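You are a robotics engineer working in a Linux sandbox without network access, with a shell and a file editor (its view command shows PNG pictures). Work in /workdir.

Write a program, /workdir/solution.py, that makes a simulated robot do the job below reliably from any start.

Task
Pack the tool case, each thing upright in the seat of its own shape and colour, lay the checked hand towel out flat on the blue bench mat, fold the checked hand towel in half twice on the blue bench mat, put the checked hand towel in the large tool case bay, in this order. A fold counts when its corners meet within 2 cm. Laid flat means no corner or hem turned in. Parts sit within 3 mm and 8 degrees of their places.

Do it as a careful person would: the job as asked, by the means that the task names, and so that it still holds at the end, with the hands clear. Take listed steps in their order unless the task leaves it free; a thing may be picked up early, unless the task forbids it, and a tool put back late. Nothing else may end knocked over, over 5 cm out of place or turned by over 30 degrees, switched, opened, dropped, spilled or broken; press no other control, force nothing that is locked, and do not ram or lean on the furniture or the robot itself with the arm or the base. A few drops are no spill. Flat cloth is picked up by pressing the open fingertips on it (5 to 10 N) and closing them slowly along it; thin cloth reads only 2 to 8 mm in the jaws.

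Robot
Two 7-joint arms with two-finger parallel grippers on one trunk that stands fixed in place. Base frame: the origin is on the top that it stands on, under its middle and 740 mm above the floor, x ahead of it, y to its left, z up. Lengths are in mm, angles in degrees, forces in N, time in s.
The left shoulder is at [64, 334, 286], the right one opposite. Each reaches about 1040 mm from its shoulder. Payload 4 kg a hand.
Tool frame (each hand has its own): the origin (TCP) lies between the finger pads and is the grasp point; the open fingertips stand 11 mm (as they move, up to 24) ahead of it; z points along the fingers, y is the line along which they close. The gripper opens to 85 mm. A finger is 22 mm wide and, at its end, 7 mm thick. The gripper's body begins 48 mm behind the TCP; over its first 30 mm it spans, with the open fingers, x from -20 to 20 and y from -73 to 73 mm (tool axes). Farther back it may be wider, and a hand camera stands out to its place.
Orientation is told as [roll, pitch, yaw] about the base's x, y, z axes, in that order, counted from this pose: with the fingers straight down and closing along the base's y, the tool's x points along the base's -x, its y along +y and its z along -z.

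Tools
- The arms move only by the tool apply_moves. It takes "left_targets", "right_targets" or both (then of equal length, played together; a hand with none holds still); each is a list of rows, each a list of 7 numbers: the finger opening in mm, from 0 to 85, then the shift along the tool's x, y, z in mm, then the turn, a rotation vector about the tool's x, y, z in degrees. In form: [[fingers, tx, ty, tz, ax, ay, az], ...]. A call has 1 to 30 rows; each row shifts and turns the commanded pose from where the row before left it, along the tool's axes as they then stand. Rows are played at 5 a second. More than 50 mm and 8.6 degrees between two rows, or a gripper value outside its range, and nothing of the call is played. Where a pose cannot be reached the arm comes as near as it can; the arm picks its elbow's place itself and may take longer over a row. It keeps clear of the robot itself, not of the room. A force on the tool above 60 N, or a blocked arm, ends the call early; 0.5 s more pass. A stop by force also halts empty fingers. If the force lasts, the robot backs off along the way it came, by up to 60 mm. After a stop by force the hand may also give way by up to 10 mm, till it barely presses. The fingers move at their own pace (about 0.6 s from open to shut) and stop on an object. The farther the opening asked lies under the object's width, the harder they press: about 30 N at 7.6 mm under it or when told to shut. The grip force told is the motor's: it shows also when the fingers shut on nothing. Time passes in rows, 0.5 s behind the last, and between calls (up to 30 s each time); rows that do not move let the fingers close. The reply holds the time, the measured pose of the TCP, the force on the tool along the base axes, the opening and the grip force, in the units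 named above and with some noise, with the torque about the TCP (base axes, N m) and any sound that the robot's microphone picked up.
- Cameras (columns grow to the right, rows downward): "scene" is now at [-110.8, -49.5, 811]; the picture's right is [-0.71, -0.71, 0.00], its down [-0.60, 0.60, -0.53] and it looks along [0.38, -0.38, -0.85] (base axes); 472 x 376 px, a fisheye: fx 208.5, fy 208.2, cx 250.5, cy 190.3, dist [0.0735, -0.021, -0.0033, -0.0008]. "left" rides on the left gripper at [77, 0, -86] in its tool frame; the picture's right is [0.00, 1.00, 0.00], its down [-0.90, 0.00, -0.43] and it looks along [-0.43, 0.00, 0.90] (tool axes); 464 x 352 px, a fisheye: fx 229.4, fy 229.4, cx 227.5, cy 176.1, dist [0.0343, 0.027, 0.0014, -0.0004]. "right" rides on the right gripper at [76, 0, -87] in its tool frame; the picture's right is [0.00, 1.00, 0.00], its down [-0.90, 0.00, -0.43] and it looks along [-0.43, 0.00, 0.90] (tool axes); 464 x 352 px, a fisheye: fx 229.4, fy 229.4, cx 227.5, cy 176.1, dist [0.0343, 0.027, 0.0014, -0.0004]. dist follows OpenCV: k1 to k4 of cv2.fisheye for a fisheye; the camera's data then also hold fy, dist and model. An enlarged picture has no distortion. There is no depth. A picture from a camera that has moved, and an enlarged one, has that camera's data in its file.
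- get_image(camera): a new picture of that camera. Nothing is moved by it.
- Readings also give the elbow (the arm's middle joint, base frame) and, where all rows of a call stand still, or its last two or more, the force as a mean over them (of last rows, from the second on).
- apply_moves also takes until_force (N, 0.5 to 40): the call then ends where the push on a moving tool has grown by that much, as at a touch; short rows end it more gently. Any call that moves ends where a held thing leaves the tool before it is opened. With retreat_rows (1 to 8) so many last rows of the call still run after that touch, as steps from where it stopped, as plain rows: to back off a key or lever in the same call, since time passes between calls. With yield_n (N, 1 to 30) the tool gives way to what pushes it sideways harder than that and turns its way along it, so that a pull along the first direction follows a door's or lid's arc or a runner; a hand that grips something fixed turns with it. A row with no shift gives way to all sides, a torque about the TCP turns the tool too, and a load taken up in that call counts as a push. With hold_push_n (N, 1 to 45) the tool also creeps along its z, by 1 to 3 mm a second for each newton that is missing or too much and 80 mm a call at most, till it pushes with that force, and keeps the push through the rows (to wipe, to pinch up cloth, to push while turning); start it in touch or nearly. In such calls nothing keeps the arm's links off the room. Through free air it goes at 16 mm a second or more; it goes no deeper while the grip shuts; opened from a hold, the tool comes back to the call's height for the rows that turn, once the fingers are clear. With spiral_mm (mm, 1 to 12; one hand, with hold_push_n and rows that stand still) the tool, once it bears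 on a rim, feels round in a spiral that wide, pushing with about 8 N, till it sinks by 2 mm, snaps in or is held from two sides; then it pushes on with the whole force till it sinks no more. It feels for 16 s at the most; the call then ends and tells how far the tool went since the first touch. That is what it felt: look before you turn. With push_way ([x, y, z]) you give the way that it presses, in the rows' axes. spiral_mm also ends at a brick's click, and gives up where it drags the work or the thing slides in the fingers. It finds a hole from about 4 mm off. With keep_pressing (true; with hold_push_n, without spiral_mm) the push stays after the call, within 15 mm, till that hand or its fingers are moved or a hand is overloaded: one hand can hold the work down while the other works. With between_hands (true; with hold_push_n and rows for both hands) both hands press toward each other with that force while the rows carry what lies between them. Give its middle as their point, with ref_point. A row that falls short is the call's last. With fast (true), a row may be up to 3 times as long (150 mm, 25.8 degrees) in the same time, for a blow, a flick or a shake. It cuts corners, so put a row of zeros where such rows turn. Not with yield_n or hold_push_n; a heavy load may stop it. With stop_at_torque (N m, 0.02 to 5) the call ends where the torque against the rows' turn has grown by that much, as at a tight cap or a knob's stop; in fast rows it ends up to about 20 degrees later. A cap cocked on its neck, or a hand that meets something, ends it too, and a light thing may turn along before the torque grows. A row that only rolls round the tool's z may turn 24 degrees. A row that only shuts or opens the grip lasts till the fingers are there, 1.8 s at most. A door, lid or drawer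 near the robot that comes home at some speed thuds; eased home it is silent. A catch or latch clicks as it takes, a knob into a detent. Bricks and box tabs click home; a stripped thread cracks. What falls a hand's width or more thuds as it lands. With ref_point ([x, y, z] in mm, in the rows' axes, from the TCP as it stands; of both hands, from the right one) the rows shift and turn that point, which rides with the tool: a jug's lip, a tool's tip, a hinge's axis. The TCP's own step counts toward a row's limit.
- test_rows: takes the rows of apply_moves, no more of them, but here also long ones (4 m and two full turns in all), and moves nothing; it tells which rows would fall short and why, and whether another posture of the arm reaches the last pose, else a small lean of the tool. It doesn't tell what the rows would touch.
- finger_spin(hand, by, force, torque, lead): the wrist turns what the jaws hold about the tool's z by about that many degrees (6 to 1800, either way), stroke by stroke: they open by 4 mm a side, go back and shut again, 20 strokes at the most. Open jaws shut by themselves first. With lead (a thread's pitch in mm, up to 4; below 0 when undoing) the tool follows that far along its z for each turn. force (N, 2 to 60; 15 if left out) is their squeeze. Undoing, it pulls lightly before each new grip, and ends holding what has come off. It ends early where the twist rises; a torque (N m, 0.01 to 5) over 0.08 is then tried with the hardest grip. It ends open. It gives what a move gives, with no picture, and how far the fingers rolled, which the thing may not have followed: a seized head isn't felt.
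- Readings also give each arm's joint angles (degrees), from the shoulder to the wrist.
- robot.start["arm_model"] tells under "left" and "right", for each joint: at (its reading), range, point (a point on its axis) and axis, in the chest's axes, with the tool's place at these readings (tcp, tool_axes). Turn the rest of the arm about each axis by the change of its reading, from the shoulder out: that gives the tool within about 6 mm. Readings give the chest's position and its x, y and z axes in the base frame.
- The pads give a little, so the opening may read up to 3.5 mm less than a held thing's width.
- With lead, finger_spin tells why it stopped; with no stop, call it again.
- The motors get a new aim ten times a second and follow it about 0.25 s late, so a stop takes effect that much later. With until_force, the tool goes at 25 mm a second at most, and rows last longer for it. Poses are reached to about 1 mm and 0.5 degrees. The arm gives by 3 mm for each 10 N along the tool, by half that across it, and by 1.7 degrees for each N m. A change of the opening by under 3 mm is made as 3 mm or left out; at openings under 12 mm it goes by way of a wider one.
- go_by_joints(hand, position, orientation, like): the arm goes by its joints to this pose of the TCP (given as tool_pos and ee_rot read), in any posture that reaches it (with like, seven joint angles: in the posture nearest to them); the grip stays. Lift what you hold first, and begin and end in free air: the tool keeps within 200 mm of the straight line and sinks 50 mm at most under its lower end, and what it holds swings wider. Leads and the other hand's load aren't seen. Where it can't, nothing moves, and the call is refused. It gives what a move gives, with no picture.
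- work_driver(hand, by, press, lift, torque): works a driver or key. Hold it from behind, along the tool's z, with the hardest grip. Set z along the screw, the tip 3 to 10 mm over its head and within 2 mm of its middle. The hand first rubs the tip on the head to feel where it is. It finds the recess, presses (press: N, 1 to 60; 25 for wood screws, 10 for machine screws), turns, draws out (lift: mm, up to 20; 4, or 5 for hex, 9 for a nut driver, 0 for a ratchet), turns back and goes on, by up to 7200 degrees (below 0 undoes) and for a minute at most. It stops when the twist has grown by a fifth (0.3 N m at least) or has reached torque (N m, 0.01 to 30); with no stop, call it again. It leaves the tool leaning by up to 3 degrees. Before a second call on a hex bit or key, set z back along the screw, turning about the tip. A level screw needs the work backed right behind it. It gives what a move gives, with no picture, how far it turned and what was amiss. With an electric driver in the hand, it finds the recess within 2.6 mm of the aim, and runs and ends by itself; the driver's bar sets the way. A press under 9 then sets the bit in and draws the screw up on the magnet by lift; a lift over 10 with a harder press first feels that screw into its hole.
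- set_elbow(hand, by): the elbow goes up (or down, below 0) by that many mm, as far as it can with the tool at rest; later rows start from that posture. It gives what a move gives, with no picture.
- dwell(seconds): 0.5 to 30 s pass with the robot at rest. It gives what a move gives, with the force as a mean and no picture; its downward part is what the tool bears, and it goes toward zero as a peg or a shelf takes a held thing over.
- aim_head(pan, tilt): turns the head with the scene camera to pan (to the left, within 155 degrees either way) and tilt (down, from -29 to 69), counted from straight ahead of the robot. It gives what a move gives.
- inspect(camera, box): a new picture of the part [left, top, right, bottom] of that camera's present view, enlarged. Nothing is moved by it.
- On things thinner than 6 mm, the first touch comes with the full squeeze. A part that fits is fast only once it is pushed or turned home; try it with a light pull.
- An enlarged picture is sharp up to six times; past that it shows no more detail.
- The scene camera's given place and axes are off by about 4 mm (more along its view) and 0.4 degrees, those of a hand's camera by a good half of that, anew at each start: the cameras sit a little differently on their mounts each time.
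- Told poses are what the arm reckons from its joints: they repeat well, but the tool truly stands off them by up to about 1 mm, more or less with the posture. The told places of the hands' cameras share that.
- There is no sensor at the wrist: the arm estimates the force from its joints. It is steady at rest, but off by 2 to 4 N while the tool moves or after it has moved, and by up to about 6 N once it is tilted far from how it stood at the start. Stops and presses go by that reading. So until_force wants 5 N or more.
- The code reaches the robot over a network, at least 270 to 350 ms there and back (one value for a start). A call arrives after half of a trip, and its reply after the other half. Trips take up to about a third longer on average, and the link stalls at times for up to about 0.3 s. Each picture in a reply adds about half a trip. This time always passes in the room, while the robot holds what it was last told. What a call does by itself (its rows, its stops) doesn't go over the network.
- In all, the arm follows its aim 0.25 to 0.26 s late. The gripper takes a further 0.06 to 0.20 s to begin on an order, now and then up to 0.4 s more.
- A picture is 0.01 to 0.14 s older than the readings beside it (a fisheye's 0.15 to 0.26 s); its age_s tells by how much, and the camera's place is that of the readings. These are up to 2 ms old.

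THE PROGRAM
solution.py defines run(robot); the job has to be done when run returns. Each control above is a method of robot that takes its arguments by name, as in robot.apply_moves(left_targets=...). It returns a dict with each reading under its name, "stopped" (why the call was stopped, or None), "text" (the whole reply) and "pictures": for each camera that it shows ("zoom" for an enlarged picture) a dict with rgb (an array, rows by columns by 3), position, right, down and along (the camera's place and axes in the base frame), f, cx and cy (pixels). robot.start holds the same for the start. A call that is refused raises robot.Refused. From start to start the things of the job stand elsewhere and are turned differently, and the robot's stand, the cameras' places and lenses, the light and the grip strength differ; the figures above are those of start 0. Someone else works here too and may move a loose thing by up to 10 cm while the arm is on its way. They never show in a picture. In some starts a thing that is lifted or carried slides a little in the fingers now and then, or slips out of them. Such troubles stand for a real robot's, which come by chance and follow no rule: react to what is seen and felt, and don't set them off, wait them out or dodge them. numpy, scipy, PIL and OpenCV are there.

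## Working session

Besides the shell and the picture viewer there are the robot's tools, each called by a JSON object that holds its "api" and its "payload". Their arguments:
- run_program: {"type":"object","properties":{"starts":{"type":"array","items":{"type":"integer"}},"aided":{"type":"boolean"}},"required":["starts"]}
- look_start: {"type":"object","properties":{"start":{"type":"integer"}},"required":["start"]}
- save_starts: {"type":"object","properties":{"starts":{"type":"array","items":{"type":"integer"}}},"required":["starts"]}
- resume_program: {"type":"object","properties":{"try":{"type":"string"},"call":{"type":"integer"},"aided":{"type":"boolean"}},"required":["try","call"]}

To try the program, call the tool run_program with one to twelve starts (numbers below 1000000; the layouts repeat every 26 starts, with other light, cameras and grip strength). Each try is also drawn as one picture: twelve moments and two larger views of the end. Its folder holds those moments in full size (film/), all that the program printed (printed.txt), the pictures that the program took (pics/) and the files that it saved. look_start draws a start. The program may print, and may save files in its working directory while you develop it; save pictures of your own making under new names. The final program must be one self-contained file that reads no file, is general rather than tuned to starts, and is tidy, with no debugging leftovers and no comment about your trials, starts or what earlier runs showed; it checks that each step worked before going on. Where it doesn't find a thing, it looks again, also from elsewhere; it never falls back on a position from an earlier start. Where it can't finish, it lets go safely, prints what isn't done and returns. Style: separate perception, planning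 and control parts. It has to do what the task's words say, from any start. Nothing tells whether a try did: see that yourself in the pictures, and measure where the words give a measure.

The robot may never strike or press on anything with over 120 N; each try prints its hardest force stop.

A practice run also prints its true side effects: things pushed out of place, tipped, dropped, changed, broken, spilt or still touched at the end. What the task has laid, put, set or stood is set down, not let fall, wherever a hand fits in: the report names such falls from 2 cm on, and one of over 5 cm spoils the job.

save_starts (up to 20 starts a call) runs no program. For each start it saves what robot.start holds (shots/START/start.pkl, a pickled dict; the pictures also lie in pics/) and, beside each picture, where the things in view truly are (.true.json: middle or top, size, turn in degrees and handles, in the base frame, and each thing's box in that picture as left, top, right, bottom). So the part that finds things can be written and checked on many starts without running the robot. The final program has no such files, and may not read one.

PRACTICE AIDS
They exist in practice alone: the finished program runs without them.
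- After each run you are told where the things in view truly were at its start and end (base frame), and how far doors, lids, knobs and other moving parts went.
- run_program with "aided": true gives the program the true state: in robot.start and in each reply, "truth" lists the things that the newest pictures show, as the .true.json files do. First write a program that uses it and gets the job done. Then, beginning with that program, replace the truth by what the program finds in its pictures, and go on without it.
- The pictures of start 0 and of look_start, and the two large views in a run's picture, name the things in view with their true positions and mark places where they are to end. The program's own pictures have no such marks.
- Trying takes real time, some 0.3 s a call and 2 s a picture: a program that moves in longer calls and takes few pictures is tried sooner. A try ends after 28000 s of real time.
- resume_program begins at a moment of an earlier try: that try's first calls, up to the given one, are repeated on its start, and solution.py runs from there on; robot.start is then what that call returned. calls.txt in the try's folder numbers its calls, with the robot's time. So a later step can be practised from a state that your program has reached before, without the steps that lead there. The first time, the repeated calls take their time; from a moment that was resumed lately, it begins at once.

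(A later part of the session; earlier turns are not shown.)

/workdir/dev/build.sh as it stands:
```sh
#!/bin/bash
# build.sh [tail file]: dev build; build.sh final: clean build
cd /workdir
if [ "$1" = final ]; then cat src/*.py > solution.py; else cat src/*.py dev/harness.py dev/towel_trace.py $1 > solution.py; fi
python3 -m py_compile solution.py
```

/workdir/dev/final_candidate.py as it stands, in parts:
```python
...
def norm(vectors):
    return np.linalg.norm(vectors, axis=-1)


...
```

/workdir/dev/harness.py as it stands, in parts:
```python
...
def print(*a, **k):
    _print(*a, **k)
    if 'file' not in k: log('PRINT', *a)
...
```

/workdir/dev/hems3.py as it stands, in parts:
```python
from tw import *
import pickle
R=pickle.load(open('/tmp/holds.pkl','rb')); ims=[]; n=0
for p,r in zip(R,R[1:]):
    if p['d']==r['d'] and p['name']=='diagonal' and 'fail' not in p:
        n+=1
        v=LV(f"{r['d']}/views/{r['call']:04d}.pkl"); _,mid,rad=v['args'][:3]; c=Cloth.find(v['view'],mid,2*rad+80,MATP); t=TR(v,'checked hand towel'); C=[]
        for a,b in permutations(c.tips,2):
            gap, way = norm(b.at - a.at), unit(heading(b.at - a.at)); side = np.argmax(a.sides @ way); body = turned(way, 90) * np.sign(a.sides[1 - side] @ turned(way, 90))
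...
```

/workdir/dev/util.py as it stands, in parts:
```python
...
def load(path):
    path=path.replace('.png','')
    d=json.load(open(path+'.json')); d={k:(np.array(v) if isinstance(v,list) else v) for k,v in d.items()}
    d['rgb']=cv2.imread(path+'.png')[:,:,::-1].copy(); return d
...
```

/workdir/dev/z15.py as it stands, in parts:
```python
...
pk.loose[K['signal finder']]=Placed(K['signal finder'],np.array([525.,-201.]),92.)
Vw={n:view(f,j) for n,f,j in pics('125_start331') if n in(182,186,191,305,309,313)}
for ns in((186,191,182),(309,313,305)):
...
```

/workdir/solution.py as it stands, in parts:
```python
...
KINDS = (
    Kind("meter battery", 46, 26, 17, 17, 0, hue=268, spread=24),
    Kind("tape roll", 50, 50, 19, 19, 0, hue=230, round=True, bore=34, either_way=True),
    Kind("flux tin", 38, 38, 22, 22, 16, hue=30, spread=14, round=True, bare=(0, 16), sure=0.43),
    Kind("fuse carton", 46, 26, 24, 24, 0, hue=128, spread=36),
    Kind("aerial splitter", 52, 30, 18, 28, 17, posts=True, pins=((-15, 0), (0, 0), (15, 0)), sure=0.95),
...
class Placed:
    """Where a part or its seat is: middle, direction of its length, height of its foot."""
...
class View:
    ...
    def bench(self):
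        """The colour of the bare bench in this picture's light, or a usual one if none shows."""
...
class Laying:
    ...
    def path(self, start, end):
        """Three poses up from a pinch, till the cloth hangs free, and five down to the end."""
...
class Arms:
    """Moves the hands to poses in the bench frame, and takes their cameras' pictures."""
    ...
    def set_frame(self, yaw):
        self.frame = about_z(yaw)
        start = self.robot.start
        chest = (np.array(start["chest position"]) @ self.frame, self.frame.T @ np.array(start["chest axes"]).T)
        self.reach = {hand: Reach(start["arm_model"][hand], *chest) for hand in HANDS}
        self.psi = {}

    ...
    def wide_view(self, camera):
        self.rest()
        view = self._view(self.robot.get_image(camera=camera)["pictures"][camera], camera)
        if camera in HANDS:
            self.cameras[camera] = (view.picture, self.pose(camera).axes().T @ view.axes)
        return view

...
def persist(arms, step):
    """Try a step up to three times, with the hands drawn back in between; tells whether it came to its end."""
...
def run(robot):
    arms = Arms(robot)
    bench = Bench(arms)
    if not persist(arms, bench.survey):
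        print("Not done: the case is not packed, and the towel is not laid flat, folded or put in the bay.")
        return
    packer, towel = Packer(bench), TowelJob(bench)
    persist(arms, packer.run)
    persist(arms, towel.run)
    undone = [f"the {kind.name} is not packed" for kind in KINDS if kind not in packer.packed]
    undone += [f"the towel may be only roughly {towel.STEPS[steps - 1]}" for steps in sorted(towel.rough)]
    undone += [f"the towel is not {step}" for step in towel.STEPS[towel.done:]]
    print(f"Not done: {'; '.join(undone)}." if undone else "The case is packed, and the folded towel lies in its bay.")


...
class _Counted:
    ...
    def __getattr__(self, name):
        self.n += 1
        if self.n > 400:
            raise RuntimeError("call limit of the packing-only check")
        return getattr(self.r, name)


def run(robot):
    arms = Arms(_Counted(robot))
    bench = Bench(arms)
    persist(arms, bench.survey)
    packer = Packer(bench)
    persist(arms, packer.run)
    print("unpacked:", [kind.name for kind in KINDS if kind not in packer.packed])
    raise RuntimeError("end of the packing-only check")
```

```bash
cd /workdir && python3 - <<'E'
import glob,os
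run='125_start331'
L=[l.split() for l in open(f'runs/{run}/calls.txt')]
P=sorted(int(os.path.basename(f).split('_')[0]) for f in glob.glob(f'runs/{run}/pics/*.json')); P=[p for p in P if p>0]
idx=[i for i,l in enumerate(L) if l[3] in('inspect','get_image')]
a,b=idx[P.index(169)],idx[P.index(182)]
for l in L[a:b+1]: print(*l)
s=open('solution.py').read()
s=s.replace('''    arms = Arms(_Counted(robot))
''','''    import pickle
    counted = _Counted(robot)
    if "arm_model" not in counted.start:
        counted.start = dict(counted.start, arm_model=ARM_MODEL)
    arms = Arms(counted)
    arms.robot.aim_head(pan=-45, tilt=57)
''').replace('''    persist(arms, packer.run)
    print("unpacked:"''','''    reel = KINDS[5]
    packer.astray[reel] = Placed(reel, np.array([461.0, -216.0]))
    print("layout:", [kind.name for kind in bench.case.layout])
    persist(arms, packer.run)
    print("unpacked:"''').replace("self.n > 400","self.n > 260")
import pickle
am=pickle.load(open('shots/19/start.pkl','rb'))['arm_model']
s+="\n\nARM_MODEL = "+repr(am)+"\n"
open('solution.py','w').write(s)
print(repr(am)[:200])
E
python3 -m py_compile solution.py
```

```text
139 219.3 s inspect
140 220.9 s apply_moves
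141 222.0 s apply_moves
142 223.0 s apply_moves
143 225.6 s apply_moves
144 226.8 s apply_moves
145 229.4 s apply_moves
146 231.1 s apply_moves
147 231.4 s test_rows
148 233.6 s apply_moves
149 234.9 s dwell
150 235.2 s inspect
{'left': {'at': [39.89, 47.95, 0.14, 34.63, -0.1, 97.37, 140.25], 'range': [[-175.0, 175.0], [-126.0, 126.0], [-175.0, 175.0], [2.0, 145.0], [-175.0, 175.0], [-117.0, 117.0], [-175.0, 175.0]], 'point'
```

{"api": "resume_program", "payload": {"try": "125_start331", "call": 146}}

```text
start 331: the program crashed; ended at 599 s after 260 calls; force stops 0; side effects: none; picture: runs/127_start331/film.png
truly, at the start (base frame, mm): solder reel middle [173.0, -479.0, 15.0], turned 142.0 degrees; signal finder middle [229.0, -514.0, 17.0], turned 47.0 degrees; flux tin middle [323.0, -554.0, 11.0], turned 145.0 degrees; aerial splitter middle [338.0, -642.0, 14.0], turned 43.0 degrees; fuse carton middle [378.0, -684.0, 12.0], turned 119.0 degrees; tape roll middle [440.0, -751.0, 10.0], turned 142.0 degrees; meter battery middle [530.0, -774.0, 9.0], turned 96.0 degrees; power adaptor middle [565.0, -856.0, 23.0], turned -152.0 degrees; checked hand towel middle [706.0, -243.0, 21.0], its own corners [[712.0, -314.0, 1.0], [575.0, -259.0, 2.0], [649.0, -197.0, 23.0], [806.0, -188.0, 1.0]], 25% lying open; blue bench mat top [332.0, -269.0, 3.0], turned -45.0 degrees; large tool case bay top [552.0, -530.0, 5.0], turned -45.0 degrees
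truly, at the end (base frame, mm): solder reel middle [631.0, -739.0, 20.0], turned 150.0 degrees; signal finder middle [705.0, -575.0, 22.0], turned -45.0 degrees; flux tin middle [663.0, -704.0, 16.0], turned 145.0 degrees; aerial splitter middle [659.0, -614.0, 19.0], turned -45.0 degrees; fuse carton middle [757.0, -620.0, 17.0], turned 135.0 degrees; tape roll middle [704.0, -660.0, 15.0], turned 142.0 degrees; meter battery middle [624.0, -645.0, 14.0], turned 135.0 degrees; power adaptor middle [588.0, -684.0, 28.0], turned 135.0 degrees; checked hand towel middle [706.0, -243.0, 21.0], its own corners [[712.0, -314.0, 1.0], [575.0, -259.0, 2.0], [649.0, -197.0, 23.0], [806.0, -188.0, 1.0]], 25% lying open; blue bench mat top [332.0, -269.0, 3.0], turned -45.0 degrees; large tool case bay top [552.0, -530.0, 5.0], turned -45.0 degrees; tool case middle [605.0, -583.0, 18.0], turned -45.0 degrees
layout: ['meter battery', 'flux tin', 'aerial splitter', 'solder reel', 'signal finder', 'power adaptor']
meter battery: it is not to be seen
Traceback (most recent call last):
  File "solution.py", line 2733, in run
    persist(arms, packer.run)
    ~~~~~~~^^^^^^^^^^^^^^^^^^
  File "solution.py", line 2680, in persist
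    step()
    ~~~~^^
  File "solution.py", line 1949, in run
    self.pack_all()
    ~~~~~~~~~~~~~^^
  File "solution.py", line 1961, in pack_all
    (self.rescuer.step if kind in self.astray else self.pack)(kind)
    ~~~~~~~~~~~~~~~~~~~~~~~~~~~~~~~~~~~~~~~~~~~~~~~~~~~~~~~~~^^^^^^
  File "solution.py", line 2053, in pack
    self.search([kind])
    ~~~~~~~~~~~^^^^^^^^
  File "solution.py", line 1990, in search
    if self.bench.go_to_look(spot, 200, psi):
       ~~~~~~~~~~~~~~~~~~~~~^^^^^^^^^^^^^^^^
  File "solution.py", line 1875, in go_to_look
    if norm(spot - reach.shoulder[:2]) < 150 or not arms.can({hand: path}):
                                                    ~~~~~~~~^^^^^^^^^^^^^^
  File "solution.py", line 1791, in can
    reply = self.robot.test_rows(**{hand + "_targets": self._rows(line) for hand, line in lines.items()})
            ^^^^^^^^^^^^^^^^^^^^
  File "solution.py", line 2716, in __getattr__
    raise RuntimeError("call limit of the packing-only check")
RuntimeError: call limit of the packing-only check
```

```bash
cd /workdir && dev/build.sh final && cmp solution.py dev/final_candidate.py && diff runs/125_start336/solution.py solution.py; grep -nE "open\(|pickle|truth|_Counted|ARM_MODEL|RuntimeError" solution.py; grep -nE "^(import|from) " solution.py; tail -14 solution.py; python3 - <<'E'
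import numpy as np, runpy
print(callable(runpy.run_path('/workdir/solution.py')['run']))
C={327:[[437,-539,12],[446,-536,19],[431,-545,6],[440,-539,10]],328:[[431,-542,6],[434,-541,9],[433,-541,11],[440,-535,12]],330:[[438,-537,14],[443,-540,15],[441,-543,6],[442,-541,8]],331:[[429,-546,13],[439,-541,18],[429,-548,7],[430,-545,8]],332:[[435,-535,14],[445,-538,13],[438,-538,6],[446,-548,8]],333:[[442,-534,7],[443,-538,6],[441,-540,22],[441,-537,8]],335:[[436,-537,20],[440,-538,16],[445,-545,27],[446,-557,13]],336:[[432,-533,7],[434,-543,6],[438,-539,20],[437,-541,8]],325:[[437,-545,6],[442,-544,8],[436,-538,9],[440,-538,11]],316:[[437,-536,14],[442,-547,19],[441,-547,6],[442,-544,7]]}
for s,c in C.items():
    c=np.array(c,float); d=c[:,None]-c[None]; print(s,round(np.linalg.norm(d,axis=-1).max(),1),round(np.linalg.norm(d[...,:2],axis=-1).max(),1))
E
```

```text
2226c2226
<                        if bench.mat.inward(place)[1] < MAT.width / 2 and norm(place - self.reach.shoulder[:2]) > 150]
---
>                        if bench.mat.inward(place)[1] < MAT.width / 2 and norm(place - self.reach.shoulder[:2]) > 115]
2229c2229
<                     examined.append(self.examine(guess))
---
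>                     examined.append(self.examine(guess, view))
2254,2255c2254,2255
<     def examine(self, guess):
<         """Look at a part from above and from four sides."""
---
>     def examine(self, guess, overview):
>         """Look at a part from above and from four sides; beside the arm, the overview has to stand in for some."""
2260a2261,2262
>         if len(views) < 3:
>             views.append(overview)
2614c2616
<     MOST_MOVES = 68
---
>     MOST_MOVES = 100
7:from contextlib import suppress
8:from dataclasses import dataclass, replace
9:from functools import cached_property, lru_cache
10:from itertools import cycle, permutations, product
12:import cv2
13:import numpy as np
14:from scipy.ndimage import gaussian_filter1d, minimum_filter1d
15:from scipy.optimize import least_squares
16:from scipy.spatial.transform import Rotation

def run(robot):
    arms = Arms(robot)
    bench = Bench(arms)
    if not persist(arms, bench.survey):
        print("Not done: the case is not packed, and the towel is not laid flat, folded or put in the bay.")
        return
    packer, towel = Packer(bench), TowelJob(bench)
    persist(arms, packer.run)
    persist(arms, towel.run)
    undone = [f"the {kind.name} is not packed" for kind in KINDS if kind not in packer.packed]
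    undone += [f"the towel may be only roughly {towel.STEPS[steps - 1]}" for steps in sorted(towel.rough)]
    undone += [f"the towel is not {step}" for step in towel.STEPS[towel.done:]]
    print(f"Not done: {'; '.join(undone)}." if undone else "The case is packed, and the folded towel lies in its bay.")
True
327 21.8 17.5
328 12.9 11.4
330 10.4 6.7
331 16.4 12.2
332 18.1 17.0
333 16.2 6.1
335 23.4 22.4
336 15.5 10.2
325 9.1 8.5
316 14.2 12.1
```

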